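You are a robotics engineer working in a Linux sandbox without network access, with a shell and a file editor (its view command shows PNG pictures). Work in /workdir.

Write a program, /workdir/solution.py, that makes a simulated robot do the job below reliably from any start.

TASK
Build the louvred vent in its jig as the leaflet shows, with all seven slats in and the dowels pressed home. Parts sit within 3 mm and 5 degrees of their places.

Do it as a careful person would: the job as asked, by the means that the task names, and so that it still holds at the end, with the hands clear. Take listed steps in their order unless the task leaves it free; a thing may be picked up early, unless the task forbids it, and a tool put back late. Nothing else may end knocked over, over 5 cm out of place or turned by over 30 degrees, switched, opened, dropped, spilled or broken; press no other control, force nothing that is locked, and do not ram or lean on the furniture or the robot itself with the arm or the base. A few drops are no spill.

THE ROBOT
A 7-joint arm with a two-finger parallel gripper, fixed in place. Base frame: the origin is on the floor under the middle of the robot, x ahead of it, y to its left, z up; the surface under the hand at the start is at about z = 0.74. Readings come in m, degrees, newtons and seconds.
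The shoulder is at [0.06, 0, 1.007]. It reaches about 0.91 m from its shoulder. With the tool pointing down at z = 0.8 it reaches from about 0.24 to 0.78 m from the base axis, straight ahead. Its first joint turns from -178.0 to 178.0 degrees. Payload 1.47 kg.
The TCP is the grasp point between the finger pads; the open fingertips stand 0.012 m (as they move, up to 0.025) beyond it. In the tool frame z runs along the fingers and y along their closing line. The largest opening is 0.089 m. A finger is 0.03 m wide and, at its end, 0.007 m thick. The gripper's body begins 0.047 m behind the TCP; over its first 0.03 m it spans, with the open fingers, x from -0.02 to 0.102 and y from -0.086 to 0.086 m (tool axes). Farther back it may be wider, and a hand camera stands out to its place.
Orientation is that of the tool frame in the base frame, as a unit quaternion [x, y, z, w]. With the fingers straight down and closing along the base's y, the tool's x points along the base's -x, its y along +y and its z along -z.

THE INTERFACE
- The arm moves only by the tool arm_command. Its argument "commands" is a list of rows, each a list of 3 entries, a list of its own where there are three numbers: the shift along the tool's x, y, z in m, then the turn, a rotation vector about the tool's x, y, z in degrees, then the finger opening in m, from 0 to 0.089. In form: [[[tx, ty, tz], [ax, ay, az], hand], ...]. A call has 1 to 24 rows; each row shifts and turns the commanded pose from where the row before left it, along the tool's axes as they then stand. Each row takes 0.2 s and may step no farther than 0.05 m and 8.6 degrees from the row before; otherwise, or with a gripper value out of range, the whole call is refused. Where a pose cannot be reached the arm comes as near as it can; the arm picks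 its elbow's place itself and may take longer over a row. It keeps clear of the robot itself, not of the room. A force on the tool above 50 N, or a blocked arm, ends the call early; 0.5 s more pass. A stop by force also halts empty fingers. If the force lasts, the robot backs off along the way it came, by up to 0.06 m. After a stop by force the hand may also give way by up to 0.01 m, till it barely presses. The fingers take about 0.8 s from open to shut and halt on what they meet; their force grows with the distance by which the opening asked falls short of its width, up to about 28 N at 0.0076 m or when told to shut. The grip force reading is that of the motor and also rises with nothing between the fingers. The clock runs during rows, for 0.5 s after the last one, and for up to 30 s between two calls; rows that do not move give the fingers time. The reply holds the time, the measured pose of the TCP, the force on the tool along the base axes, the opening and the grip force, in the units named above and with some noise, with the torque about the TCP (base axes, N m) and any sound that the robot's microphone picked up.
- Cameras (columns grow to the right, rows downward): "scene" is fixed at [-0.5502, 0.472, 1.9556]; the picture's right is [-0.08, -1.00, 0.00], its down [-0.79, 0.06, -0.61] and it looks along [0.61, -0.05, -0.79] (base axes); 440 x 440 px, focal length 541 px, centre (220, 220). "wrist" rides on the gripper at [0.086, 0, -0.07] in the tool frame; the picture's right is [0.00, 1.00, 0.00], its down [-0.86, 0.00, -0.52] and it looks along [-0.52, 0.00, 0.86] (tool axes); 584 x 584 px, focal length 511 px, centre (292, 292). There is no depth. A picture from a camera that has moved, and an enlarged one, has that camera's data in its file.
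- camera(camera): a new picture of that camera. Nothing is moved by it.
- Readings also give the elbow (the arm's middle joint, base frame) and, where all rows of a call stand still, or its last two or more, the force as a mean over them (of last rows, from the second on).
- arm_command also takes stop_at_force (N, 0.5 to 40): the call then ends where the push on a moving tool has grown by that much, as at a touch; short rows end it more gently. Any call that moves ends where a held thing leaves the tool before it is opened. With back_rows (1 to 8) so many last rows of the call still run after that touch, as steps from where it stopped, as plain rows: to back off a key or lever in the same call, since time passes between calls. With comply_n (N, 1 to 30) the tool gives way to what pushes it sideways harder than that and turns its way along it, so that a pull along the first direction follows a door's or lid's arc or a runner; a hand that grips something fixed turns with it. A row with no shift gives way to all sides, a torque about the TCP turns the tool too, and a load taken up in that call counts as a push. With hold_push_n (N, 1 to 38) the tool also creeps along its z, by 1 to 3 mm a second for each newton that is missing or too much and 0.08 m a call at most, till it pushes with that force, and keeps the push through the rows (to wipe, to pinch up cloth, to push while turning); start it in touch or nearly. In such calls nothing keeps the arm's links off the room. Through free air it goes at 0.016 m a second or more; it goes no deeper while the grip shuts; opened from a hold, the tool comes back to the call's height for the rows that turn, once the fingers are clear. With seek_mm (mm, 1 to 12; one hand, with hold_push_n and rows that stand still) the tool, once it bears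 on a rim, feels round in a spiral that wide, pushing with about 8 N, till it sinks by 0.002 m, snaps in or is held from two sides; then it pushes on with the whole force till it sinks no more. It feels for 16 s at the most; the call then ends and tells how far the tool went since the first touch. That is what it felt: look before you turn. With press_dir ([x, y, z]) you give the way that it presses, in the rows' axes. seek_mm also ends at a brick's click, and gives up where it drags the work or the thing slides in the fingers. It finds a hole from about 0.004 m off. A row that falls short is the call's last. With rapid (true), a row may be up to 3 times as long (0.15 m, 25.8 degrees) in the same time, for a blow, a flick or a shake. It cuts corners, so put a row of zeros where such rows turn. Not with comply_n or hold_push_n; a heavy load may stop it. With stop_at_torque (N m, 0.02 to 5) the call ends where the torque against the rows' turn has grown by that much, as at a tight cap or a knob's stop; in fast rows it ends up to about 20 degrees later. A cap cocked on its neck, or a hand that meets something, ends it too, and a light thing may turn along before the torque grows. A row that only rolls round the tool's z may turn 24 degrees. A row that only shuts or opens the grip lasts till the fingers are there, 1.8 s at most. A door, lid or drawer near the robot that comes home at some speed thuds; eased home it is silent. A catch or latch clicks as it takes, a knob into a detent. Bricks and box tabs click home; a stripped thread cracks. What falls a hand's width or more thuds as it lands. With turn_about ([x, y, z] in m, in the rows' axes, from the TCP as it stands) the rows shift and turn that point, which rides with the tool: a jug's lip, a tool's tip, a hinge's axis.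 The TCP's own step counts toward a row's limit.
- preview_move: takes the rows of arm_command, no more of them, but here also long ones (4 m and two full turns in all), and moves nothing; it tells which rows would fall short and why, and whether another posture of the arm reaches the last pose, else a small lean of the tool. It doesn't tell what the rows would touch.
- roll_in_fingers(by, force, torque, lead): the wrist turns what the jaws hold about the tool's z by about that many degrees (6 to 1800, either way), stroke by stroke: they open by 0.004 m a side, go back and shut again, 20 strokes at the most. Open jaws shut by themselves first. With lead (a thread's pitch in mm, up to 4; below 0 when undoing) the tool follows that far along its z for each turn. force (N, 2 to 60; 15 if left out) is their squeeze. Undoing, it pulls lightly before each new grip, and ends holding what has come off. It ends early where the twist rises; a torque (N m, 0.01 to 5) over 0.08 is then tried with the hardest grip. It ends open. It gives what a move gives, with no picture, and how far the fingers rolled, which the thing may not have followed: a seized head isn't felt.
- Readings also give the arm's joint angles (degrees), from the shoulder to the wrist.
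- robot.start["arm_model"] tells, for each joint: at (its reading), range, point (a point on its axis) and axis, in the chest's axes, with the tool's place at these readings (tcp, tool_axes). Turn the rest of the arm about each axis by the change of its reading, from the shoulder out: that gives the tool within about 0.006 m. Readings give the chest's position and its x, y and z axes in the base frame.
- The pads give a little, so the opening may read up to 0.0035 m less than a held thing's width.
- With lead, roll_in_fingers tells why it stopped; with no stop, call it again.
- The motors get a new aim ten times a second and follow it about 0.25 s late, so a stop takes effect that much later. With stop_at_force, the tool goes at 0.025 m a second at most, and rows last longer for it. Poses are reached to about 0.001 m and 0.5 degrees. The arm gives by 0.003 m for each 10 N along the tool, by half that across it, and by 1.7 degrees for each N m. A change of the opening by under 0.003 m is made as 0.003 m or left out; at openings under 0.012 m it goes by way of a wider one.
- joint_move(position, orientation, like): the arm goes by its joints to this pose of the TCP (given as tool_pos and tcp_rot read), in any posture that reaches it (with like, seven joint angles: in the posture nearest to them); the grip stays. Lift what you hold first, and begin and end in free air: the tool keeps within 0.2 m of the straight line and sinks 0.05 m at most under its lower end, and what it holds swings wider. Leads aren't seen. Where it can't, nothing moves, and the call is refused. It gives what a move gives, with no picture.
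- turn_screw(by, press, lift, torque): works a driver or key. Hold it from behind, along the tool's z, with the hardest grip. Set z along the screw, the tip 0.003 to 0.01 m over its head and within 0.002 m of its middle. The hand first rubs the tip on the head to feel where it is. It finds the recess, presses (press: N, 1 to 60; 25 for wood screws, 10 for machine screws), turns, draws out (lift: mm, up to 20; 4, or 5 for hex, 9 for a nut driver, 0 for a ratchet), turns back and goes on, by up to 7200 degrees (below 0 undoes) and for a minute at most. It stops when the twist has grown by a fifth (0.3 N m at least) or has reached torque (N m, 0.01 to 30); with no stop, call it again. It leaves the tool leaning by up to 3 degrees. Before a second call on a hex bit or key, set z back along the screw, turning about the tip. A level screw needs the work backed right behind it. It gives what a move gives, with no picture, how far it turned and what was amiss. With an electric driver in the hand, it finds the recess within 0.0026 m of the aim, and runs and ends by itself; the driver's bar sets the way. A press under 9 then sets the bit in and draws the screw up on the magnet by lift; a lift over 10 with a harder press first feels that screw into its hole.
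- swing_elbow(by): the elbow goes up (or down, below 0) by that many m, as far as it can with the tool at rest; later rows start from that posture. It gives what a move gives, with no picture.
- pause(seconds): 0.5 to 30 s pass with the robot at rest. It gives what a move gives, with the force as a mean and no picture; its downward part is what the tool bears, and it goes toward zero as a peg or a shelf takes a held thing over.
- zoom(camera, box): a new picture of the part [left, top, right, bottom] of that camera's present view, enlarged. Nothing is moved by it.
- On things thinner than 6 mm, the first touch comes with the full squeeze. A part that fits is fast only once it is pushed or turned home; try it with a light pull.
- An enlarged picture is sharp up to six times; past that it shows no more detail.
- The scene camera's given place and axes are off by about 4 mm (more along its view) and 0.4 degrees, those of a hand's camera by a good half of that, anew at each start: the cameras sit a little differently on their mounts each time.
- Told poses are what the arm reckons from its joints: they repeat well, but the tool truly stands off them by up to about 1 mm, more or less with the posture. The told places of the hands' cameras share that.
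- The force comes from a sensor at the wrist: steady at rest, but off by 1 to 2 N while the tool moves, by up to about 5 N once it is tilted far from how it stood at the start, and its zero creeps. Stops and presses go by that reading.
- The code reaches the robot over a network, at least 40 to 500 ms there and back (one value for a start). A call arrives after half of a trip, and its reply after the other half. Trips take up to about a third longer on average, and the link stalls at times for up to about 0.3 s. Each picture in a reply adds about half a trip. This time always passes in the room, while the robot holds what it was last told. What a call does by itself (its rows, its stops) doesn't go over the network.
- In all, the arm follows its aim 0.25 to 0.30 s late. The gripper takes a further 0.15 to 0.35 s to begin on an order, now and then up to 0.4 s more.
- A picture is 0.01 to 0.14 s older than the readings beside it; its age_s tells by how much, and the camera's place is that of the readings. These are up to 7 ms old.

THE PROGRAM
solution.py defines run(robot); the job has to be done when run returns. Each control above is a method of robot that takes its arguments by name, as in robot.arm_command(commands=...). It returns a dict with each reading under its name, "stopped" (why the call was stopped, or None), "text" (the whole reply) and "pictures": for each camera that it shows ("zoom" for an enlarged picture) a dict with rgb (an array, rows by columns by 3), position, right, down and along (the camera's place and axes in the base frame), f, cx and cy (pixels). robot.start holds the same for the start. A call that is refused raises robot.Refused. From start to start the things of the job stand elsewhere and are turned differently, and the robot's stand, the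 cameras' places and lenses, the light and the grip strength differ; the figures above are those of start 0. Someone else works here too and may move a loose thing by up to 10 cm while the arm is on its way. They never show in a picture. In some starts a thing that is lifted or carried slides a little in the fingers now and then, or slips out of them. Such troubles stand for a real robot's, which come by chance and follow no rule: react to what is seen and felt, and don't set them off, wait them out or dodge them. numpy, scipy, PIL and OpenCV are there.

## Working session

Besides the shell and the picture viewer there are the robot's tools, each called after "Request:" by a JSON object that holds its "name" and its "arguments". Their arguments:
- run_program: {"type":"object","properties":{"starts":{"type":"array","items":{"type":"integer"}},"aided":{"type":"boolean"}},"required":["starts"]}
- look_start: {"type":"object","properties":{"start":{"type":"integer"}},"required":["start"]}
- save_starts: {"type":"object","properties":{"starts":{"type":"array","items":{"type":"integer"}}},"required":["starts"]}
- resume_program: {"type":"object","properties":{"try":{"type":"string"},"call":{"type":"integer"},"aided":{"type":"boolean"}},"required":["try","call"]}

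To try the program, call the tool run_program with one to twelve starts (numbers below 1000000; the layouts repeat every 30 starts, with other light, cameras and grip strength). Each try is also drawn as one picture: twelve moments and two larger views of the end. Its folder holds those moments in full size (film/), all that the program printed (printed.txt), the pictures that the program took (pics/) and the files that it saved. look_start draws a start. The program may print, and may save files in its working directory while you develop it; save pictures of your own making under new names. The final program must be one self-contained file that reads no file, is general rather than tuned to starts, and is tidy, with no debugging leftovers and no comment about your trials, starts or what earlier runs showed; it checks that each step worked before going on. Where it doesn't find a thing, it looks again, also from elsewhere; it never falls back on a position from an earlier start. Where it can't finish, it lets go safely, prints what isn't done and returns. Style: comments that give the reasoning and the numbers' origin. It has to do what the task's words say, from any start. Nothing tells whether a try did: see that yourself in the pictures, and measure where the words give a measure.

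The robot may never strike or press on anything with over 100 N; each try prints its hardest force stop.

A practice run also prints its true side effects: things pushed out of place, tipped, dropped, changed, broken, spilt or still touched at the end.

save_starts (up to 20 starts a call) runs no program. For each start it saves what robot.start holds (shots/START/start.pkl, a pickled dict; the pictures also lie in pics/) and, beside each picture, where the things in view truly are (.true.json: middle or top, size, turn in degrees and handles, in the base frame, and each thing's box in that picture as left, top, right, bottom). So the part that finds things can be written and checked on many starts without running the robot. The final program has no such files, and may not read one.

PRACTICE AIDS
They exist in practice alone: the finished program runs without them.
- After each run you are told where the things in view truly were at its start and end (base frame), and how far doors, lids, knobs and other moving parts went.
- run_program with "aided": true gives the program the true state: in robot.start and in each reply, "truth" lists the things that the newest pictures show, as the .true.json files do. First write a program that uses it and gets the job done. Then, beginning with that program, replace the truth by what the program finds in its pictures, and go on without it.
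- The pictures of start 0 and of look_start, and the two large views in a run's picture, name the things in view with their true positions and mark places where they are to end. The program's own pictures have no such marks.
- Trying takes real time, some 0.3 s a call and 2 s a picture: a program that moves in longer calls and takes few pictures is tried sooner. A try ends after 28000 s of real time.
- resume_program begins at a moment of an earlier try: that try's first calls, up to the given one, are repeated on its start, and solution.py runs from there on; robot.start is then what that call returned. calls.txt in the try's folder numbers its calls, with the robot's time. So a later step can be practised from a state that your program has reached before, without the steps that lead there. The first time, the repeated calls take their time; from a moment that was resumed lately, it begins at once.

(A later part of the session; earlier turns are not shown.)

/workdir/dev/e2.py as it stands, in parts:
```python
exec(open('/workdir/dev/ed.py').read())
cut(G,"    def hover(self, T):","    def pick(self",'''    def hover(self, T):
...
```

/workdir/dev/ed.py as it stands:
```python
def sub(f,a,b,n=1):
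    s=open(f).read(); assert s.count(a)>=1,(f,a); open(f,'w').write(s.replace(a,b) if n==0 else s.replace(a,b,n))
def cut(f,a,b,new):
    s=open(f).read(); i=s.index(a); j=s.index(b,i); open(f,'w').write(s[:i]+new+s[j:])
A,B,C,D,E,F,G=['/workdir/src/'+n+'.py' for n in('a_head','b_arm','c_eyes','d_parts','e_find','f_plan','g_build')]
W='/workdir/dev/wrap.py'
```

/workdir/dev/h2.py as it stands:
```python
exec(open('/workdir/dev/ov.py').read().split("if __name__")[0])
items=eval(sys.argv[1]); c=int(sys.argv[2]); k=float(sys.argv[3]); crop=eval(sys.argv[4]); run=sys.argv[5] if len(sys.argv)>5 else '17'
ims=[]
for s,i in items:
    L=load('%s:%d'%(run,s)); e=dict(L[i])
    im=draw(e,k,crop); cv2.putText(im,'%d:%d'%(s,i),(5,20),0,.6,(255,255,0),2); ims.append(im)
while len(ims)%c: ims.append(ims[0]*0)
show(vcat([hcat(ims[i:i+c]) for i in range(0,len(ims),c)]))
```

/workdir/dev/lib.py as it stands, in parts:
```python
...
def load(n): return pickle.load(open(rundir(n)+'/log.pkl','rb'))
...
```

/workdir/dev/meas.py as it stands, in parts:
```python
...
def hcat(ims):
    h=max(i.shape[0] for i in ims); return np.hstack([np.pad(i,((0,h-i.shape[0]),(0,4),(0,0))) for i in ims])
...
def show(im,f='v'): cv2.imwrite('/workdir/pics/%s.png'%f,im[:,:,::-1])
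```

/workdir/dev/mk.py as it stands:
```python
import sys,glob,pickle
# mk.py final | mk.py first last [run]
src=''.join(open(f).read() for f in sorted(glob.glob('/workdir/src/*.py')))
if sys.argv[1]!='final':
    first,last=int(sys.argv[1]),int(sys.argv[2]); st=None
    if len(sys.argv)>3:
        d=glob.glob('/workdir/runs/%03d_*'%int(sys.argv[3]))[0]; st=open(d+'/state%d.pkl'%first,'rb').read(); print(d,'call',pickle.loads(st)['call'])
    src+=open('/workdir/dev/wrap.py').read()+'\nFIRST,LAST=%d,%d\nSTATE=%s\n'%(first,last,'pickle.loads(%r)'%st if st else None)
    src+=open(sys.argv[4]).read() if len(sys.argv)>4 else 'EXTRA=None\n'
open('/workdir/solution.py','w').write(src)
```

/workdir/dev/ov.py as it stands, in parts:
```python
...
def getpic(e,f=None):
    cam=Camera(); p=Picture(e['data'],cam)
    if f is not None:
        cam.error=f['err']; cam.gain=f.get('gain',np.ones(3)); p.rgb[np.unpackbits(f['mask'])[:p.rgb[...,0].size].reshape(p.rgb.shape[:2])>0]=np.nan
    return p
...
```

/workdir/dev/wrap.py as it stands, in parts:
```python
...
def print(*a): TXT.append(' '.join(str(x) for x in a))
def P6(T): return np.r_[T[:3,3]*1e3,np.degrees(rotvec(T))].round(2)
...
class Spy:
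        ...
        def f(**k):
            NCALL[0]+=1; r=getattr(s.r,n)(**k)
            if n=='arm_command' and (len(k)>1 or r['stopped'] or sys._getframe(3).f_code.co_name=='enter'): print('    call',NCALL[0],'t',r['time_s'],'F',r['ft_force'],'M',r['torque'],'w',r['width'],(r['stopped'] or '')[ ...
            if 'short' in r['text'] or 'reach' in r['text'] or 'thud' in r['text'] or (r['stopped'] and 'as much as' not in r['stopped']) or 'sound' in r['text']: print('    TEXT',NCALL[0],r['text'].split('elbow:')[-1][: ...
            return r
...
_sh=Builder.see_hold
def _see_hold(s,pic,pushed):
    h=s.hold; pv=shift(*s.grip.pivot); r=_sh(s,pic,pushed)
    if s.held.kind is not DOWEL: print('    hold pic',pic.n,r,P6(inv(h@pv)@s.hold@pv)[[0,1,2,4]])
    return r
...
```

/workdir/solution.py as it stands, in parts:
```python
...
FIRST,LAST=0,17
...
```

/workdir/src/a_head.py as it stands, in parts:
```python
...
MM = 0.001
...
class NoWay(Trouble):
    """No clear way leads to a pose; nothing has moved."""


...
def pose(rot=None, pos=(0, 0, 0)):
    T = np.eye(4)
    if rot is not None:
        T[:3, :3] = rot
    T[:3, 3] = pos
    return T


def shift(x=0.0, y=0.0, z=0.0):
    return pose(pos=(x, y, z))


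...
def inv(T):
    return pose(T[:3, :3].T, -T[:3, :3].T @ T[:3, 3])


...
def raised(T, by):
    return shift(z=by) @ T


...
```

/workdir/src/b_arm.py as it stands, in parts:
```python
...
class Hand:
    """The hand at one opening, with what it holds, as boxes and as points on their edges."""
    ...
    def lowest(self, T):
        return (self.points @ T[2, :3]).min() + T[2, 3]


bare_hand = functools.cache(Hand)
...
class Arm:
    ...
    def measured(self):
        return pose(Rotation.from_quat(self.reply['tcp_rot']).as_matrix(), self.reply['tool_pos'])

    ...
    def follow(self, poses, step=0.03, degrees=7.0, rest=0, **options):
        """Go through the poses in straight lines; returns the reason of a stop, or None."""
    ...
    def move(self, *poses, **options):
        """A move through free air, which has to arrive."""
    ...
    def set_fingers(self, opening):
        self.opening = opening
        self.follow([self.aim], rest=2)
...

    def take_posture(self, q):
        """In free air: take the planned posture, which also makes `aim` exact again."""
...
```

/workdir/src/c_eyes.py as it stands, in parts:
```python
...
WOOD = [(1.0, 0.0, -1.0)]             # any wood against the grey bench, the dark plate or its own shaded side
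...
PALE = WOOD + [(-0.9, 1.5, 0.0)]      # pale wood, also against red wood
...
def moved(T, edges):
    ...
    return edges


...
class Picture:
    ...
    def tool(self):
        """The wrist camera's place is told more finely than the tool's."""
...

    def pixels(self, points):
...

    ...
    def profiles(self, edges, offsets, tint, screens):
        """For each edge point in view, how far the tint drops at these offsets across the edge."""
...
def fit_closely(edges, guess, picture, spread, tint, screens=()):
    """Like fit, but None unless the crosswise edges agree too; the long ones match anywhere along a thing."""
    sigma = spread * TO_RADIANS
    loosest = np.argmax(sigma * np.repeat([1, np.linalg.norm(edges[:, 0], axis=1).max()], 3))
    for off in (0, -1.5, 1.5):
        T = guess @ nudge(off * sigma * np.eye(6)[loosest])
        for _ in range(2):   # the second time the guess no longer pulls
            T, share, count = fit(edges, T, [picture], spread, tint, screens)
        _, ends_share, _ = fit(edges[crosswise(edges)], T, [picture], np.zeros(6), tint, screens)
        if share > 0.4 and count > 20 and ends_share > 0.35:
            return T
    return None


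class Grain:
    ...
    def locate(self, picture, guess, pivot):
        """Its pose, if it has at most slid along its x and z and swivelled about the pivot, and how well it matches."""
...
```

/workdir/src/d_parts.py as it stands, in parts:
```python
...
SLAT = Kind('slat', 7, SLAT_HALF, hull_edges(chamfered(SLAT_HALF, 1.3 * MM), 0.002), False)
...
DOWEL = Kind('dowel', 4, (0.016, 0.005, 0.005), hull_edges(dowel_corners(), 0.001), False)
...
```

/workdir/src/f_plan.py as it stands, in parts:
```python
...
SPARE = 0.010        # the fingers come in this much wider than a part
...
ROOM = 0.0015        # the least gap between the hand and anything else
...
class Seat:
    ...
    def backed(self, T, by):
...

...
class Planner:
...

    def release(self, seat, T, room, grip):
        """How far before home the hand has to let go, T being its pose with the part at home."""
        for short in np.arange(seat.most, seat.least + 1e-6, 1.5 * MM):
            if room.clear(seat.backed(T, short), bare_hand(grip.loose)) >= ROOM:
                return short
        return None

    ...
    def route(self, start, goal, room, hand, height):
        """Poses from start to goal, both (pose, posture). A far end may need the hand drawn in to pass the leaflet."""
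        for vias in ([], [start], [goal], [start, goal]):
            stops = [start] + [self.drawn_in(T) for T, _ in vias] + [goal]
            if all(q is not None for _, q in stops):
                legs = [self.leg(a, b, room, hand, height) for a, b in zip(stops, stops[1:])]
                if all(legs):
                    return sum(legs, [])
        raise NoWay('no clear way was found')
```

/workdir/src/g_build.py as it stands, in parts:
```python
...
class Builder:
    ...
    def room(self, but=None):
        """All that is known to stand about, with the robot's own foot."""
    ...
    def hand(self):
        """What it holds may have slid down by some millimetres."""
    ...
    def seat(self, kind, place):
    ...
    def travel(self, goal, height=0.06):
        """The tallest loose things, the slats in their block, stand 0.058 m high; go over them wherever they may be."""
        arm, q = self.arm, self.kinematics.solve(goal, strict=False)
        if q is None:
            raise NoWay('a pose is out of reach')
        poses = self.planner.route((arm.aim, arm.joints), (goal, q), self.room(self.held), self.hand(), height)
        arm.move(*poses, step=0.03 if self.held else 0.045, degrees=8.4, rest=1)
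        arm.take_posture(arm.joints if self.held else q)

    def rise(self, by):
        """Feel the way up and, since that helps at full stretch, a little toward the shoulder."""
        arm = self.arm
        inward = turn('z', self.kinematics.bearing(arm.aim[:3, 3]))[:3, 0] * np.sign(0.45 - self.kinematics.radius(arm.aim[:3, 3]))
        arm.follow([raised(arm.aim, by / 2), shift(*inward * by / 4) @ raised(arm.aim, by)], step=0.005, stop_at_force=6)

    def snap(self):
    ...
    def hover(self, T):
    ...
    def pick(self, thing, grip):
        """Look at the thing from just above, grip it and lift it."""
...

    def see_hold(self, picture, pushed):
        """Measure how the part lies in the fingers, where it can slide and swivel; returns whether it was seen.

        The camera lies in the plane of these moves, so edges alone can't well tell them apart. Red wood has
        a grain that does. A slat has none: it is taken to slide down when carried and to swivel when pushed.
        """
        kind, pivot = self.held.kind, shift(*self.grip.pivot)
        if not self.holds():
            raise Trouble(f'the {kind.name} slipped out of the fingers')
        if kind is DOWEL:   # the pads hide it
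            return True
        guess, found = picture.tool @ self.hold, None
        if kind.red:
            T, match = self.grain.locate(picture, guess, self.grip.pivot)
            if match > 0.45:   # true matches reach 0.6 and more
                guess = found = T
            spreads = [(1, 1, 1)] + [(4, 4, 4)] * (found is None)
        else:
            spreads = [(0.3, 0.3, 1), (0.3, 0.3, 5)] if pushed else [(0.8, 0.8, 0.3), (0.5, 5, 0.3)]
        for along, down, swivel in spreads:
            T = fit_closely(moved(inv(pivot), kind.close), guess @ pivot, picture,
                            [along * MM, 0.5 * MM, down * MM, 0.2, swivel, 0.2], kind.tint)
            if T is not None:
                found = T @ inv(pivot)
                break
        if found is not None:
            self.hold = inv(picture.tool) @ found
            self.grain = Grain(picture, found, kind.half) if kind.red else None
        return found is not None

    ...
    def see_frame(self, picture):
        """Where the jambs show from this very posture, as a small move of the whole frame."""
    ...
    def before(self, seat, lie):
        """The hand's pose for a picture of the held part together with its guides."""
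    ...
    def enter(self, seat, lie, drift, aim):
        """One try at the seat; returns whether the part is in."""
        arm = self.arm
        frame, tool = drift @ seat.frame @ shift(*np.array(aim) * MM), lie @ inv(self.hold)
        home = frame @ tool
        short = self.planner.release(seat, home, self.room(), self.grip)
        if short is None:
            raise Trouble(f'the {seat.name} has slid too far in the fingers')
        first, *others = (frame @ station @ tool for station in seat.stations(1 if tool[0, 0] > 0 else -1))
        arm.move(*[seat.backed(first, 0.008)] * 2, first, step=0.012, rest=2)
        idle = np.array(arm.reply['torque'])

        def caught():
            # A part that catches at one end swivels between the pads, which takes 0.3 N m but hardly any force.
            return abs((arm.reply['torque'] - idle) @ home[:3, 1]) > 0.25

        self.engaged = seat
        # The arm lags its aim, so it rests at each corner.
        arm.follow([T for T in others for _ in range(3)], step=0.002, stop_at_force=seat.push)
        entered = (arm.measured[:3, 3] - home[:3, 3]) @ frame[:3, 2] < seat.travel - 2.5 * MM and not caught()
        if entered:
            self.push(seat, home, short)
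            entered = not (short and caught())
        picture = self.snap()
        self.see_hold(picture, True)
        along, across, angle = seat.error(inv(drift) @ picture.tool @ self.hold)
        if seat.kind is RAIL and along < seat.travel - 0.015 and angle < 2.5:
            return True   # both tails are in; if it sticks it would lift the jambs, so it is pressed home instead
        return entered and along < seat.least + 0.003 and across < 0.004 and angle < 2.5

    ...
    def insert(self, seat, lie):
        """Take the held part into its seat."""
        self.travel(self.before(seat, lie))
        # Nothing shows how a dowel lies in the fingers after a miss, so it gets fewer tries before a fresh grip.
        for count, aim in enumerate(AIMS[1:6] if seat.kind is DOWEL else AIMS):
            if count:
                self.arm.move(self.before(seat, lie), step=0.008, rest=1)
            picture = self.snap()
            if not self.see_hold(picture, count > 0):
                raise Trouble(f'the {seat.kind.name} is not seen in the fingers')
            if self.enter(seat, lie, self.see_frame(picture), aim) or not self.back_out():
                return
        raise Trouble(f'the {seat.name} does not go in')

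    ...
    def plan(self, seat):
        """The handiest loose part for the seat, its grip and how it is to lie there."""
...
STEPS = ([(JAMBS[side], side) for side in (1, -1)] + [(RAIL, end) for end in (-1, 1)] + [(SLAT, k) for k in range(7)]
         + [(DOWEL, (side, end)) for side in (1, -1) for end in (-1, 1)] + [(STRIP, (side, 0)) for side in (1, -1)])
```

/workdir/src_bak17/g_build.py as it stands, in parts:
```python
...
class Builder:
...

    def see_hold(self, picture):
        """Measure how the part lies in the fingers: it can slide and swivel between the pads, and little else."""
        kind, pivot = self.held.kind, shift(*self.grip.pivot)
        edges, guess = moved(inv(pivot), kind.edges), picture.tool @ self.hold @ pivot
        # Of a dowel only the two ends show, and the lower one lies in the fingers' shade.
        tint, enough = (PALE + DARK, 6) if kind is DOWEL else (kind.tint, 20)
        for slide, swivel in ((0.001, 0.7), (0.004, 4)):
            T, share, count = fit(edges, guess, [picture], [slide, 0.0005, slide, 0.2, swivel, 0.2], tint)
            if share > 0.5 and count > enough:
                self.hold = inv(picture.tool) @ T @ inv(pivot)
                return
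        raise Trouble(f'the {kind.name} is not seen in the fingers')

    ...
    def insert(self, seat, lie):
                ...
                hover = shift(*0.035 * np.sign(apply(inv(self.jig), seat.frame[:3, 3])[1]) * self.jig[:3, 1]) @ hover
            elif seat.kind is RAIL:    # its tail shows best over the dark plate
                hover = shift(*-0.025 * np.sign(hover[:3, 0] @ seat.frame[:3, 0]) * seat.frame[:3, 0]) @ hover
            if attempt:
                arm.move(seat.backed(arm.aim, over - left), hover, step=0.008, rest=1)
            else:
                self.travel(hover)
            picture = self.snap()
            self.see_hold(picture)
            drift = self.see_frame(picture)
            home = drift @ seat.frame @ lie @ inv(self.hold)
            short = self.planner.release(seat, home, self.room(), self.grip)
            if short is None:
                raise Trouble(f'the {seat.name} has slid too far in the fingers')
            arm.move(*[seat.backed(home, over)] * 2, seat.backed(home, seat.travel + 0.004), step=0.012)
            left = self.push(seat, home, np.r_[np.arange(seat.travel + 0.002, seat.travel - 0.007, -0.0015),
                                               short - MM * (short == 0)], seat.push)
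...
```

```bash
cd /workdir; for s in 1 7 8 10; do echo "== $s"; grep -E "STEP|entered|TROUBLE|pressed|set down" runs/021_start$s/log.txt | awk '/STEP/{printf "\n%s:",$2; next} /entered True/{printf " ok"; next} /entered False/{printf " MISS"; next} /pressed/{printf " p%s",$3; next} /set down/{printf " down"; next} {printf " [%s]", substr($0,9,40)}' | tr '\n' ' '; echo; done; grep -B12 -A3 "cannot be looked\|pose was not" runs/021_start7/log.txt | cut -c1-160
```

```text
== 1
 0: ok 1: ok 2: ok 3: ok 4: ok 5: ok 6: ok 7: ok 8: ok 9: ok 10: ok 11: ok p-0.6 12: [the far left dowel has slid too far in t] down [the fingers met something beside the dow] [the fingers met something beside the dow] [the fingers met something beside the dow]
== 7
 0: ok 1: ok 2: ok 3: ok 4: ok 5: ok 6: ok [the jig cannot be looked into call 166 w] 7: ok 8: ok 9: ok 10: ok 11: ok p-0.8 12: ok p-0.9 13: down ok p-0.5 14: down MISS MISS [a pose was not reached call 458 w 0.0099] down ok p-1.0 15: ok 16: ok
== 8
 0: ok 1: ok 2: ok 3: ok 4: ok 5: ok 6: ok 7: ok 8: MISS MISS MISS MISS MISS MISS MISS MISS [the slat 5 does not go in call 256 w 0.0] down ok 9: ok 10: ok 11: ok p-0.9 12: MISS MISS MISS MISS MISS [the far left dowel does not go in call 4] [the part slipped out of the fingers call] MISS MISS MISS MISS ok p-0.5 13: ok p-0.7 14: down ok p-0.6 15: ok 16: ok
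== 10
 0: ok 1: ok 2: ok 3: ok 4: ok 5: ok 6: ok 7: ok 8: ok 9: ok 10: ok 11: ok p-0.5 12: down ok p-0.8 13: down ok p-0.4 14: down ok p-0.7 15: ok 16: ok
    call 153 t 356.1 F [-0.6, -0.9, -0.9] M [0.18, -0.09, -0.02] w 0.0168 
  picked slat grip [ -4.97   0.    37.19 169.14   0.    61.56] cost 0.8 w 0.0069
    at [ 339.7   13.5  855.3 -120.4] q [   3  -29   40  173  -60   47 -165] off [-0.13 -0.16 -0.32]
    hold pic 37 True [ 0.46  0.29  0.26 -0.04]
    fit see_frame pic 37 d [-0.31 -0.06 -0.75  0.    0.   -0.06] share 0.87 n 304
    call 160 t 374.6 F [0.5, 3.7, -3.9] M [-0.63, -0.3, -0.34] w 0.0069 
    call 161 t 380.2 F [1.6, 4.2, -2.0] M [-0.62, -0.41, -0.33] w 0.0071 
    call 162 t 381.4 F [1.9, 4.5, -2.4] M [-0.64, -0.42, -0.32] w 0.0071 
    call 163 t 383.9 F [0.1, 4.0, -4.0] M [-0.65, -0.32, -0.3] w 0.0071 
    hold pic 38 True [-0.02 -0.    0.    0.03]
    seat error 30.8 0.7 0.2
  entered True aim (0, 0) drift [-0.12  0.75 -0.31 -0.04]
TROUBLE the jig cannot be looked into call 166 w 0.0127 [ 345.2   14.2  849.3 -120.3]
    call 170 t 423.4 F [0.4, 3.6, -3.5] M [-0.64, -0.31, -0.33] w 0.0888 
    at [ 375.4  399.9 1085.7   51.7] q [ 50 -16   1 127   1  38  -1] off [-0.4   0.37 -0.06]
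    at [ 618.4  407.8 1085.7   36.1] q [40 20 -4 84  2 45 -1] off [ 0.39 -0.3   0.42]
--
    call 445 t 1017.9 F [-2.8, -0.3, 5.7] M [0.26, 0.02, 0.03] w 0.0099 
    seat error 16.3 1.0 0.3
  entered False aim (0, 0) drift [-0.35  0.08 -0.87  0.02]
    call 447 t 1020.2 F [-0.6, -0.7, -0.2] M [0.1, -0.07, -0.04] w 0.0099 
  backed out True
    fit see_frame pic 82 d [-0.25 -0.21 -0.92  0.    0.    0.01] share 0.88 n 179
    call 450 t 1023.7 F [-0.4, -0.7, -0.5] M [0.13, -0.05, -0.02] w 0.0099 
    call 451 t 1026.3 F [-0.5, -1.0, -0.2] M [0.14, -0.05, -0.02] w 0.0099 stopped in row 9: the force on the tool changed by as much as was aske
    seat error 17.5 2.5 0.2
  entered False aim (1.5, 0) drift [-0.25 -0.21 -0.92  0.01]
    call 453 t 1028.5 F [-0.3, -0.6, -0.8] M [0.14, -0.03, -0.02] w 0.0099 
  backed out True
TROUBLE a pose was not reached call 458 w 0.0099 [556.  -98.7 852.6 -89.4]
    at [434.7 205.9 800.9 -59.5] q [ 53  29   1 121 -56  75 151] off [-0.09 -0.44 -0.07]
    call 465 t 1048.8 F [0.3, 4.3, -3.0] M [-0.71, -0.24, -0.29] w 0.0099 stopped in row 21: the force on the tool changed by as much as was ask
  set down [445.4 188.6 744.5 120.5]
```

```bash
cd /workdir; awk '/STEP 8 /{p=1} /STEP 9 /{p=0} p' runs/021_start8/log.txt | grep -v "frame \[\|look_into\|STOCK\|backed" | cut -c1-110 | head -44; awk '/STEP 12 /{p=1} /STEP 13 /{p=0} p' runs/021_start8/log.txt | grep -v "frame \[\|look_into\|STOCK\|backed" | grep -v "^    at.* 10[0-9][0-9]\.[0-9] " | cut -c1-110 | head -90
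```

```text
STEP 8 slat 4 call 184 t 408.8 real 498
    at [668.3 304.1 876.  -46.1] q [ 36  44   1  74 -40  63 102] off [ 0.29 -0.26 -0.54]
    close pick pic 44 [ 0.   -1.09  0.    0.    0.   -0.18]
    call 190 t 424.8 F [-0.7, 0.2, -0.7] M [-0.08, -0.15, 0.0] w 0.0172 
  picked slat grip [   3.96   -0.     37.89   -0.   -145.     -0.  ] cost 0.7 w 0.0067
    at [350.1 358.9 855.8 161.5] q [ 23   2  15 146 102  40 158] off [ 0.06 -0.78 -0.39]
    close see_hold pic 45 None
    hold pic 45 True [-0.22 -0.15  8.2   0.03]
    fit see_frame pic 45 d [ 0.2   0.14 -0.23  0.    0.    0.02] share 0.96 n 217
    call 196 t 438.0 F [1.3, -0.1, 0.0] M [-0.04, 0.11, 0.15] w 0.0067 
    call 197 t 443.5 F [0.9, -1.5, 6.1] M [0.35, 0.14, 0.2] w 0.0071 
    call 198 t 444.4 F [1.2, -1.1, 6.1] M [0.31, 0.15, 0.2] w 0.0071 
    call 199 t 446.4 F [2.0, -3.9, 7.4] M [0.17, 0.26, 0.35] w 0.0071 
    close see_hold pic 46 None
    hold pic 46 True [-0.07  0.41  0.03  8.12]
    seat error 40.4 1.9 8.5
  entered False aim (0, 0) drift [-0.02 -0.01 -0.33  0.01]
    call 201 t 449.8 F [1.5, 0.4, 0.2] M [-0.11, 0.12, 0.15] w 0.0071 
    hold pic 47 True [ 0.07 -0.2  -0.02 -0.17]
    fit see_frame pic 47 d [-0.39 -0.02 -0.34  0.    0.    0.08] share 0.85 n 196
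    call 204 t 453.2 F [1.4, 0.5, 0.0] M [-0.1, 0.13, 0.12] w 0.0071 
    call 205 t 458.7 F [1.3, -1.8, 6.1] M [0.32, 0.27, 0.33] w 0.0071 
    call 206 t 459.6 F [1.5, -1.9, 6.1] M [0.33, 0.27, 0.32] w 0.0071 
    hold pic 48 True [-0.13  0.12  0.05  0.58]
    seat error 49.4 1.2 1.3
  entered False aim (0, 0) drift [ 0.33  0.45 -0.04  0.05]
    call 208 t 462.0 F [1.4, 0.7, -0.2] M [-0.09, 0.13, 0.12] w 0.0071 
    hold pic 49 True [ 0.04 -0.17 -0.01 -0.05]
    fit see_frame pic 49 d [-0.32  0.03 -0.26  0.    0.    0.11] share 0.90 n 207
    call 211 t 465.2 F [1.4, 0.3, -0.2] M [-0.05, 0.11, 0.13] w 0.0071 
    call 212 t 466.2 F [1.5, 0.3, -0.2] M [-0.06, 0.12, 0.15] w 0.0071 
    call 213 t 471.7 F [-0.1, -1.8, 6.4] M [0.34, 0.26, 0.3] w 0.0071 
    call 214 t 472.6 F [0.2, -1.5, 5.9] M [0.37, 0.27, 0.29] w 0.0071 
    hold pic 50 True [-0.02  0.06  0.02  0.24]
    seat error 49.4 0.5 1.0
  entered False aim (1.5, 0) drift [ 0.34  0.33 -0.04  0.07]
    call 216 t 474.8 F [1.3, 0.5, -0.3] M [-0.04, 0.12, 0.12] w 0.0071 
    hold pic 51 True [ 0.03 -0.11 -0.   -0.01]
    fit see_frame pic 51 d [-0.23  0.16 -0.16  0.    0.    0.09] share 0.86 n 198
    call 219 t 478.0 F [0.4, 0.6, 0.0] M [-0.1, 0.13, 0.09] w 0.0071 
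    call 220 t 483.6 F [0.2, -1.5, 6.3] M [0.25, 0.18, 0.27] w 0.0071 
    call 221 t 484.5 F [0.4, -1.0, 6.3] M [0.19, 0.19, 0.26] w 0.0071 
    hold pic 52 True [ 0.01 -0.02  0.01  0.1 ]
    seat error 49.8 2.1 1.0
STEP 12 dowel (1, 1) call 389 t 804.2 real 1040
    at [469.   85.1 832.2  77. ] q [ -14   13    0  140   74   64 -149] off [-0.31  0.36 -0.03]
    close pick pic 86 [ 0.11 -0.52  0.    0.    0.    0.56]
    call 394 t 815.7 F [1.4, -0.1, 0.6] M [-0.08, 0.13, 0.18] w 0.0195 
    call 395 t 817.8 F [1.0, 0.1, 1.0] M [-0.08, 0.09, 0.13] w 0.0195 stopped in row 7: the force on the tool 
  picked dowel grip [-20.48   0.    22.06 155.88   0.    90.  ] cost 0.0 w 0.0101
    at [379.7 545.4 849.6 135. ] q [ 65  50   7  64 -32  82 -55] off [ 0.13 -0.28  0.44]
    fit see_frame pic 87 d [-0.27  0.46 -0.08  0.    0.    0.02] share 0.84 n 169
    call 403 t 833.1 F [-0.3, 0.1, 0.0] M [-0.03, -0.05, -0.03] w 0.0101 
    call 404 t 835.7 F [0.2, -2.0, 4.7] M [-0.12, -0.06, -0.05] w 0.0101 
    seat error 15.7 0.2 0.2
  entered False aim (0, 0) drift [ 0.13  0.51 -0.08  0.02]
    call 406 t 837.6 F [-0.4, 0.2, -0.3] M [-0.04, -0.07, -0.03] w 0.0101 
    fit see_frame pic 89 d [-0.52  0.47 -0.18  0.    0.    0.02] share 0.85 n 182
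    call 409 t 840.8 F [-0.2, -0.1, -0.1] M [0.0, -0.04, -0.02] w 0.0101 
    call 410 t 843.3 F [-1.7, -1.3, 6.9] M [-0.22, -0.06, -0.11] w 0.0097 
    seat error 17.6 2.0 0.2
  entered False aim (1.5, 0) drift [-0.04  0.7  -0.18  0.02]
    call 412 t 845.4 F [-0.5, 0.1, -0.5] M [-0.05, -0.09, -0.02] w 0.0097 
    fit see_frame pic 91 d [-0.63  0.55 -0.31  0.    0.    0.02] share 0.86 n 182
    call 415 t 848.5 F [-0.4, -0.2, 0.5] M [0.05, -0.04, 0.01] w 0.0097 
    call 416 t 850.9 F [0.7, 0.6, 0.5] M [-0.02, -0.08, -0.01] w 0.0097 stopped in row 9: the force on the too
    seat error 16.1 0.9 0.1
  entered False aim (-1.5, 0) drift [-0.06  0.84 -0.31  0.02]
    call 418 t 852.9 F [-0.3, 0.0, 0.0] M [-0.01, -0.04, -0.02] w 0.0097 
    fit see_frame pic 93 d [-0.68  0.66 -0.02  0.    0.    0.03] share 0.86 n 186
    call 424 t 858.8 F [-0.1, -0.3, 0.0] M [0.03, -0.02, -0.01] w 0.0097 
    call 425 t 859.7 F [-0.2, 0.0, 0.1] M [0.0, -0.02, -0.02] w 0.0097 
    call 426 t 860.7 F [-0.1, -0.2, 0.1] M [0.02, -0.01, -0.01] w 0.0097 
    call 427 t 861.6 F [-0.2, -0.1, 0.1] M [0.01, -0.02, -0.02] w 0.0097 
    call 428 t 864.1 F [-1.1, -1.0, 3.3] M [-0.06, -0.06, -0.03] w 0.0097 
    seat error 17.5 2.1 0.2
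  entered False aim (0, 1.4) drift [-0.02  0.95 -0.02  0.03]
    call 430 t 866.1 F [-0.2, 0.0, 0.1] M [-0.01, -0.03, -0.03] w 0.0097 
    fit see_frame pic 95 d [-0.18  0.36 -0.04  0.    0.    0.02] share 0.85 n 184
    call 436 t 872.0 F [0.1, -0.2, 0.4] M [0.03, 0.03, -0.03] w 0.0097 
    call 437 t 872.9 F [-0.2, -0.2, 0.3] M [0.02, -0.01, -0.02] w 0.0097 
    call 438 t 873.8 F [-0.1, -0.3, 0.3] M [0.04, 0.0, -0.02] w 0.0097 
    call 439 t 874.7 F [-0.2, -0.2, 0.4] M [0.03, -0.01, -0.02] w 0.0097 
    call 440 t 877.3 F [-0.4, 0.0, 0.1] M [0.0, -0.06, -0.01] w 0.0097 
    seat error 16.9 1.6 0.2
  entered False aim (0, -1.4) drift [ 0.13  0.38 -0.04  0.02]
    call 442 t 879.5 F [-0.3, 0.1, 0.4] M [0.0, -0.03, -0.02] w 0.0097 
TROUBLE the far left dowel does not go in call 442 w 0.0097 [381.  545.1 850.6 135.1]
    call 454 t 898.0 F [1.1, -0.2, 0.1] M [0.0, 0.08, 0.12] w 0.0155 
    at [460.5  27.4 832.2  81.9] q [ -24   16    0  134   62   71 -150] off [-0.46  0.2  -0.09]
    close pick pic 106 [-0.01 -0.78  0.    0.    0.   -1.6 ]
    call 481 t 950.3 F [1.1, -0.2, 0.9] M [-0.12, 0.1, 0.13] w 0.0195 
    call 482 t 952.4 F [1.2, -0.5, 1.1] M [-0.06, 0.09, 0.14] w 0.0195 stopped in row 7: the force on the tool
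  picked dowel grip [-20.48   0.    22.06 155.88   0.    90.  ] cost 0.0 w 0.0101
    call 486 t 959.5 F [1.0, -0.3, 2.1] M [-0.18, -0.01, 0.06] w 0.0 stopped in row 12: the held thing left th
    TEXT 486  [0.1989, -0.015, 1.2701] | joints allow a turn about the tool's z of: [300.0, -50.0] | chest pos
TROUBLE the part slipped out of the fingers call 486 w 0.0 [463.4 130.4 861.2  92.3]
    call 492 t 966.7 F [1.3, -0.3, 1.2] M [-0.11, 0.07, 0.08] w 0.016 
    at [462.5  97.5 832.2 134. ] q [  -6   36    0  101   34   95 -154] off [-0.05  0.19  0.02]
    close pick pic 124 [-0.93 -0.42  0.    0.    0.   -0.56]
    call 534 t 1045.3 F [1.7, -0.8, 2.9] M [-0.23, -0.12, 0.08] w 0.0204 
    call 535 t 1047.6 F [1.7, -0.3, 3.1] M [-0.23, -0.07, 0.13] w 0.0204 stopped in row 8: the force on the to
  picked dowel grip [-20.48   0.    22.06 155.88   0.    90.  ] cost 0.0 w 0.0101
    at [379.8 545.3 849.4 135. ] q [ 70  49  -2  66 -26  79 -58] off [-0.25  0.29 -0.4 ]
    fit see_frame pic 125 d [-0.67  0.33 -0.08  0.    0.    0.03] share 0.85 n 176
    call 543 t 1062.3 F [-0.1, -0.3, 0.4] M [0.06, 0.0, 0.0] w 0.0101 
    call 544 t 1064.9 F [-1.2, -1.8, 7.1] M [-0.12, 0.03, -0.08] w 0.0101 
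    seat error 17.6 1.0 0.2
  entered False aim (0, 0) drift [-0.24  0.7  -0.08  0.03]
    call 546 t 1066.9 F [-0.3, 0.0, 0.5] M [0.02, -0.01, -0.02] w 0.0101 
    fit see_frame pic 127 d [-0.45  0.62 -0.29  0.    0.    0.03] share 0.87 n 179
    call 549 t 1070.0 F [0.0, -0.4, 0.5] M [0.07, 0.02, -0.01] w 0.0101 
    call 550 t 1072.5 F [-1.8, -2.4, 6.6] M [-0.08, -0.03, -0.03] w 0.0101 
    seat error 17.8 1.5 0.1
  entered False aim (1.5, 0) drift [ 0.13  0.76 -0.29  0.03]
    call 552 t 1074.5 F [0.0, -0.4, 0.2] M [0.05, 0.01, -0.01] w 0.0101 
    fit see_frame pic 129 d [-0.4   0.41 -0.16  0.    0.    0.03] share 0.86 n 174
    call 555 t 1077.6 F [0.1, -0.4, 0.8] M [0.08, 0.04, -0.01] w 0.0101 
    call 556 t 1080.2 F [-1.9, -2.4, 7.4] M [-0.06, -0.03, -0.03] w 0.0101 
    seat error 17.5 1.6 0.1
  entered False aim (-1.5, 0) drift [ 0.01  0.58 -0.16  0.03]
    call 558 t 1082.3 F [-0.3, -0.5, 0.6] M [0.1, 0.0, 0.01] w 0.0101 
    fit see_frame pic 131 d [-0.47  0.65 -0.03  0.    0.    0.04] share 0.84 n 172
    call 561 t 1085.4 F [-0.3, -0.2, 0.2] M [0.04, -0.02, 0.0] w 0.0101 
    call 562 t 1088.0 F [-1.1, -2.7, 6.9] M [-0.03, 0.07, -0.07] w 0.0101 
    seat error 17.5 2.5 0.2
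  entered False aim (0, 1.4) drift [ 0.12  0.79 -0.03  0.04]
    call 564 t 1089.9 F [-0.1, -0.4, 0.5] M [0.08, 0.01, -0.01] w 0.0101 
    fit see_frame pic 133 d [-0.37  0.66 -0.34  0.    0.    0.03] share 0.86 n 185
    call 568 t 1094.0 F [-0.1, -0.2, 0.4] M [0.04, 0.01, -0.01] w 0.0101 
    call 569 t 1094.9 F [-0.5, 0.0, 0.5] M [0.02, -0.04, 0.0] w 0.0101 
    call 570 t 1097.4 F [1.5, -1.7, 1.2] M [0.04, -0.04, 0.01] w 0.0101 
    call 571 t 1099.1 F [1.3, -3.0, 3.6] M [0.03, -0.06, 0.01] w 0.0101 
    seat error 9.6 0.3 0.2
```

```bash
cd /workdir; python - <<'EOF'
exec(open('/workdir/dev/ed.py').read())
sub('/workdir/dev/mk.py',"d=glob.glob('/workdir/runs/%03d_*'%int(sys.argv[3]))[0]","r=sys.argv[3].split(':'); d=glob.glob('/workdir/runs/%03d_start%s'%(int(r[0]),r[1] if r[1:] else '*'))[0]")
EOF
python dev/h2.py '[(8,44),(8,45),(8,46),(8,47)]' 2 1.1 '(100,0,484,400)' 21
```

```text
(no output)
```

View /workdir/pics/v.png

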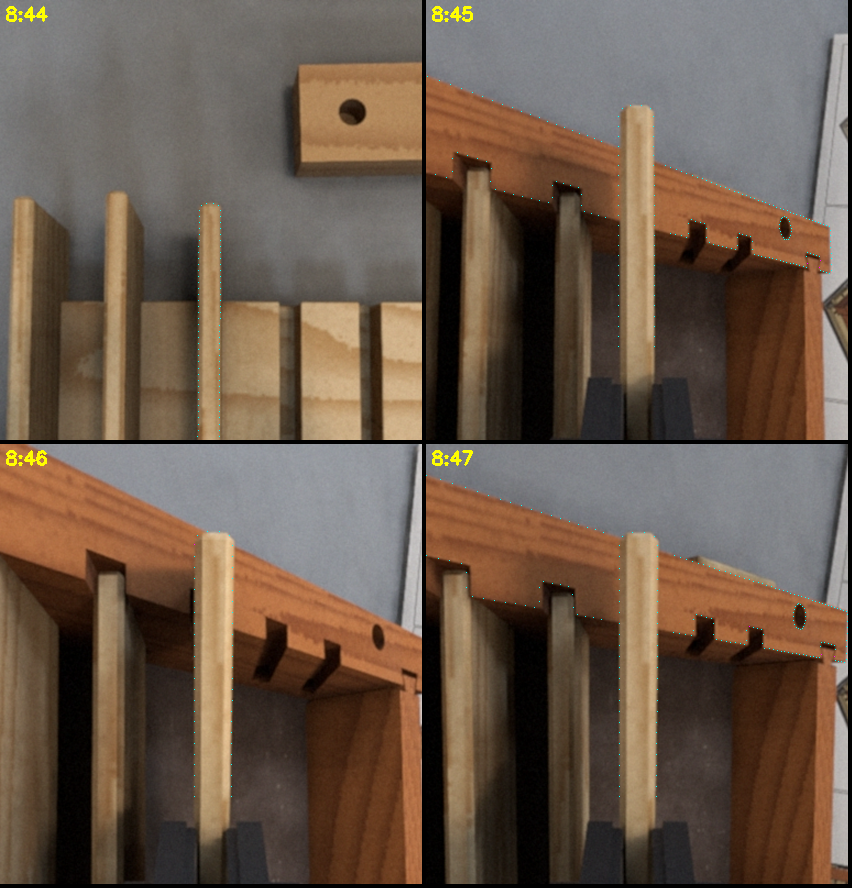

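```bash
cd /workdir; export OMP_NUM_THREADS=1; cat > dev/h9.py <<'EOF'
exec(open('/workdir/dev/ov.py').read().split("if __name__")[0])
ims=[]
for r,i,c in eval(sys.argv[1]):
    e=load(r)[i]; f=[f for f in e['fits'] if f['who'] in('pick','see_hold')][-1]; p=getpic(e,f); k=8
    im=cv2.resize(e['data']['rgb'],None,fx=k,fy=k,interpolation=cv2.INTER_CUBIC)
    for T,col in((f['guess'],(255,0,255)),(f['T'],(0,255,255))):
        pt,ac,px,dr=p.profiles(moved(T,f['edges'].astype(float)),np.linspace(-.001,.001,11),f['tint'],f['screens'])
        for u,v in (p.pixels(pt)+.5)*k-.5: cv2.circle(im,(int(u),int(v)),2,col,-1)
    ims.append(np.ascontiguousarray(im[(c[1]-25)*k:(c[1]+25)*k,(c[0]-22)*k:(c[0]+22)*k]))
show(hcat(ims))
EOF
python dev/h9.py "[('21:8',44,(291,190)),('21:8',45,(291,100)),('21:8',46,(291,85))]"; grep -n "picked slat\|hold pic\|close pick" runs/021_start8/log.txt | sed -n 14,44p | cut -c1-110
```

```text
109:    close pick pic 28 [-1.19 -0.77  0.    0.    0.    0.01]
111:  picked slat grip [ -2.12   0.    38.67 176.39   0.    35.89] cost 0.46 w 0.0067
113:    hold pic 29 True [-0.21  0.08 -0.03  0.01]
119:    hold pic 30 True [ 0.03  0.01  0.01 -0.13]
130:    close pick pic 32 [-0.32 -0.94  0.    0.    0.    0.01]
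132:  picked slat grip [ -3.1    0.    38.37 173.87   0.    46.59] cost 0.6 w 0.0071
134:    hold pic 33 True [-0.05  0.01  0.05 -0.  ]
140:    hold pic 34 True [-0.04  0.06 -0.   -0.01]
151:    close pick pic 36 [-0.57 -0.79  0.    0.    0.    0.06]
153:  picked slat grip [ -3.1    0.    38.37 173.87   0.    46.59] cost 0.6 w 0.0067
155:    hold pic 37 True [ 0.28  0.12  0.15 -0.02]
161:    hold pic 38 True [-0.03 -0.08  0.   -0.02]
172:    close pick pic 40 [-0.49 -0.96  0.    0.    0.   -0.1 ]
174:  picked slat grip [ -2.12   0.    38.67 176.39   0.    35.89] cost 0.46 w 0.0067
176:    hold pic 41 True [-0.26  0.09  0.05 -0.01]
182:    hold pic 42 True [-0.    0.    0.01 -0.14]
193:    close pick pic 44 [ 0.   -1.09  0.    0.    0.   -0.18]
195:  picked slat grip [   3.96   -0.     37.89   -0.   -145.     -0.  ] cost 0.7 w 0.0067
197:    close see_hold pic 45 None
198:    hold pic 45 True [-0.22 -0.15  8.2   0.03]
204:    close see_hold pic 46 None
205:    hold pic 46 True [-0.07  0.41  0.03  8.12]
210:    hold pic 47 True [ 0.07 -0.2  -0.02 -0.17]
215:    hold pic 48 True [-0.13  0.12  0.05  0.58]
220:    hold pic 49 True [ 0.04 -0.17 -0.01 -0.05]
226:    hold pic 50 True [-0.02  0.06  0.02  0.24]
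231:    hold pic 51 True [ 0.03 -0.11 -0.   -0.01]
236:    hold pic 52 True [ 0.01 -0.02  0.01  0.1 ]
241:    hold pic 53 True [ 0.04 -0.07 -0.01 -0.05]
247:    hold pic 54 True [-0.    0.03  0.01  0.14]
252:    hold pic 55 True [ 0.02 -0.07  0.    0.03]
```

View /workdir/pics/v.png

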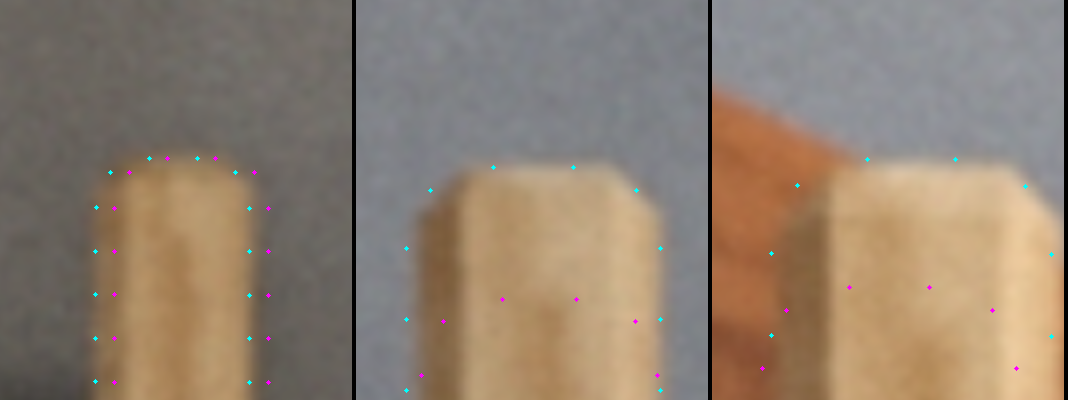

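```bash
cd /workdir; export OMP_NUM_THREADS=1 OPENBLAS_NUM_THREADS=1; cat > dev/h10.py <<'EOF'
exec(open('/workdir/dev/ov.py').read().split("if __name__")[0])
C=[]
for r in eval(sys.argv[1]):
    L=load(r); fresh=False
    for i,e in enumerate(L):
        if any(f['who']=='pick' for f in e['fits']): fresh=True
        fs=[f for f in e['fits'] if f['who']=='see_hold']
        if fs and fresh:
            fresh=False
            if len(fs[0]['edges'])==len(SLAT.close): C.append((r,i,e,fs[0]))
for name,tint in (('LIT+PALE',SLAT.tint),('PALE',PALE),('WOOD',WOOD),('G',[(-0.3,1.2,-0.9)])):
    R=[]
    for r,i,e,f in C:
        p=getpic(e,f); T=fit_closely(f['edges'].astype(float),f['guess'],p,[.004,.0005,.006,.2,3,.2],tint)
        R.append(np.full(3,np.nan) if T is None else P6(inv(f['guess'])@T)[[0,2,4]])
    R=np.array(R); print(name,len(R),'fail',np.isnan(R[:,0]).sum(),'med',np.nanmedian(R,0).round(1),'mad',(1.48*np.nanmedian(np.abs(R-np.nanmedian(R,0)),0)).round(1))
    print('   ',[(c[0][3:],c[1],*x.round(1).tolist()) for c,x in zip(C,R) if abs(x[0]-np.nanmedian(R[:,0]))>1.3])
EOF
python dev/h10.py "['21:1','21:7','21:8','21:10']"
```

```text
LIT+PALE 29 fail 0 med [-0.2  1.1 -0.1] mad [0.4 0.7 0.2]
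    [('8', 45, -2.5, 2.8, 0.5)]
PALE 29 fail 0 med [-0.2  1.  -0.1] mad [0.4 0.7 0.2]
    [('8', 45, -2.5, 2.6, 0.6)]
WOOD 29 fail 1 med [ 0.2  1.1 -0.1] mad [0.5 0.6 0.2]
    [('1', 29, 4.7, 2.6, -0.5), ('1', 33, 5.0, 1.4, -0.2), ('1', 37, 4.3, 1.8, -0.4), ('1', 41, 5.4, 1.8, -0.5), ('1', 45, 5.4, 1.5, -0.3), ('1', 49, 6.0, 1.6, -0.3), ('1', 53, 4.4, 1.2, -0.2), ('8', 45, -2.5, 2.7, 0.6)]
G 29 fail 25 med [-0.1  0.4  0. ] mad [1.9 1.8 0.5]
    [('8', 37, 2.5, -6.8, -0.5), ('8', 45, -2.5, 2.5, 0.6)]
```

```bash
cd /workdir; export OMP_NUM_THREADS=1 OPENBLAS_NUM_THREADS=1; cat > dev/h11.py <<'EOF'
exec(open('/workdir/dev/ov.py').read().split("if __name__")[0])
R=[];odd=[]
for r in eval(sys.argv[1]):
    L=load(r); H=None
    for i,e in enumerate(L):
        if any(f['who']=='pick' for f in e['fits']): H=None
        fs=[f for f in e['fits'] if f['who']=='see_hold']
        if fs and len(fs[0]['edges'])==len(SLAT.close):
            f=fs[0]; p=getpic(e,f); first=H is None
            if first: H=H0=inv(p.tool)@f['guess']
            for k,sp in enumerate(([.003,.0005,.004,.2,2,.2],[.004,.0005,.006,.2,6,.2])):
                T=fit_closely(f['edges'].astype(float),p.tool@H,p,sp,SLAT.tint)
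                if T is not None: H=inv(p.tool)@T; break
            d=P6(inv(H0)@H)[[0,2,4]]
            if T is None or k or abs(d[0])>1.2 or abs(d[2])>.8 or abs(d[1]-1)>2: odd.append((r,i,k,T is not None,*d.round(1).tolist()))
            elif not first: R.append(d)
print(len(R),np.mean(R,0),np.std(R,0)); print(*odd,sep='\n')
EOF
python dev/h11.py "['21:1','21:7','21:8','21:10']"
```

```text
28 [-0.215   1.125  -0.1543] [0.438  0.6944 0.2052]
('21:8', 45, 0, True, -2.6, 2.4, 0.6)
('21:8', 46, 0, True, -4.7, 5.3, 1.2)
('21:8', 47, 0, True, -4.2, 5.9, 1.4)
('21:8', 48, 0, True, -4.2, 6.4, 1.6)
('21:8', 49, 0, True, -4.0, 6.5, 1.7)
('21:8', 50, 0, True, -3.9, 6.7, 1.9)
('21:8', 51, 0, True, -3.9, 6.8, 2.0)
('21:8', 52, 0, True, -3.7, 6.9, 2.1)
('21:8', 53, 0, True, -3.4, 7.3, 2.3)
('21:8', 54, 0, True, -3.2, 7.6, 2.4)
('21:8', 55, 0, True, -2.9, 8.1, 2.6)
('21:8', 56, 0, True, -2.8, 8.2, 2.8)
('21:8', 57, 0, True, -2.4, 8.6, 2.9)
('21:8', 58, 0, True, -2.1, 9.2, 3.1)
('21:8', 59, 0, True, -1.7, 9.8, 3.4)
('21:8', 60, 0, True, -1.4, 10.2, 3.5)
```

```bash
cd /workdir; cat > /tmp/e.py <<'EOF'
exec(open('/workdir/dev/ed.py').read())
cut(G,'    def see_hold(','        kind, pivot = ','''    def see_hold(self, picture):
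        """Measure how the part lies in the fingers, where it can slide and swivel; returns whether it was seen.

        The camera lies in the plane of these moves, so it tells them apart by how wide the part shows,
        and red wood also by its grain.
        """
''')
cut(G,'''        guess, found = picture.tool @ self.hold, None''','        for along, down, swivel','''        guess, found, spreads = picture.tool @ self.hold, None, [(3, 4, 2), (4, 6, 6)]
        if kind.red:
            T, match = self.grain.locate(picture, guess, self.grip.pivot)
            if match > 0.45:   # true matches reach 0.6 and more
                guess, found, spreads = T, T, [(1, 1, 1)]
''')
sub(G,"self.see_hold(picture, True)","self.see_hold(picture)")
sub(G,"self.see_hold(picture, count > 0)","self.see_hold(picture)")
sub(G,"self.planner.release(seat, home, self.room(), self.grip)","self.planner.release(seat, seat.frame @ tool, self.room(), self.grip, least=0)")
sub(F,"def release(self, seat, T, room, grip):","def release(self, seat, T, room, grip, least=ROOM):")
sub(F,"bare_hand(grip.loose)) >= ROOM","bare_hand(grip.loose)) >= least")
sub(W,"def _see_hold(s,pic,pushed)","def _see_hold(s,pic)"); sub(W,"_sh(s,pic,pushed)","_sh(s,pic)")
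cut(G,"        poses = self.planner.route(","        arm.move(*poses, step=0.03","""        room, hand = self.room(self.held), self.hand()
        poses = self.planner.route((arm.aim, arm.joints), (goal, q), room, hand, height)
        if poses is None and hand.lowest(arm.aim) < self.level + 0.1:
            self.rise(0.06)   # the arm may be too folded or stretched to lift the hand straight up
            poses = self.planner.route((arm.aim, arm.joints), (goal, q), room, hand, height)
        if poses is None:
            raise NoWay('no clear way was found')
""")
sub(F,"        raise NoWay('no clear way was found')","        return None")
sub(F,'''"""Poses from start to goal, both (pose, posture). A far end may need the hand drawn in to pass the leaflet."""''','''"""Poses from start to goal, both (pose, posture), or None. The hand may have to be drawn in to pass the leaflet."""''')
sub(G,'''"""Feel the way up and, since that helps at full stretch, a little toward the shoulder."""''','''"""Feel the way up, and a little toward an easy reach."""''')
sub(A,"No clear way leads to a pose; nothing has moved.","No clear way leads to a pose.")
EOF
python /tmp/e.py; cat > dev/x3.py <<'EOF'
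def EXTRA(b):
    arm=b.arm; seat=b.seat(DOWEL,STEPS[FIRST][1]); thing,grip,lie=b.plan(seat)
    # bench probe, step by step
    b.hover(thing.pose@grip.tool); at=thing.pose@grip.tool; arm.set_fingers(grip.width+SPARE)
    arm.follow([raised(at,.03),raised(at,.004)],step=.005,stop_at_force=4,rest=2)
    idle=np.array(arm.reply['ft_force'])
    for z in np.arange(3,-7,-1):
        arm.follow([raised(at,z*MM)],rest=2); F=arm.reply['ft_force']-idle
        builtins.print('z',z,'low %.2f'%((Hand(arm.opening).lowest(arm.measured)-b.level)*1e3),F.round(1))
        if F[2]>7: break
    arm.follow([raised(at,.03)])
    b.pick(thing,grip); builtins.print('hold',P6(b.hold@grip.tool))
    b.travel(b.before(seat,lie)); drift=b.see_frame(b.snap())
    for aim in [(0,0),(3,0),(0,3),(-3,0),(0,-3),(0,0)]:
        home=drift@seat.frame@shift(*np.array(aim)*MM)@lie@inv(b.hold)
        arm.move(seat.backed(home,seat.travel+.012),rest=1); arm.move(seat.backed(home,seat.travel+.002),step=.004,rest=2); arm.take_posture(arm.joints)
        t=arm.reply['time_s']
        r=b.robot.arm_command(commands=[[[0,0,0],[0,0,0],0.0]]*10,hold_push_n=6,seek_mm=5,press_dir=(-arm.aim[:3,:3].T@seat.frame[:3,2]).tolist())
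        arm.reply=r; arm.aim=arm.measured; arm.aim_is_exact=False
        builtins.print(aim,'dt %.1f'%(r['time_s']-t),P6(inv(drift@seat.frame)@arm.measured@b.hold)[:3],r['ft_force'],r['width'],r['stopped'],'|',r['text'].split('\n')[0][:250] if aim!=(0,0) else r['text'][:900])
        arm.follow([seat.backed(arm.aim,.02)],step=.004)
EOF
python dev/mk.py 12 12 21:8 dev/x3.py
```

```text
/workdir/runs/021_start8 call 389
```

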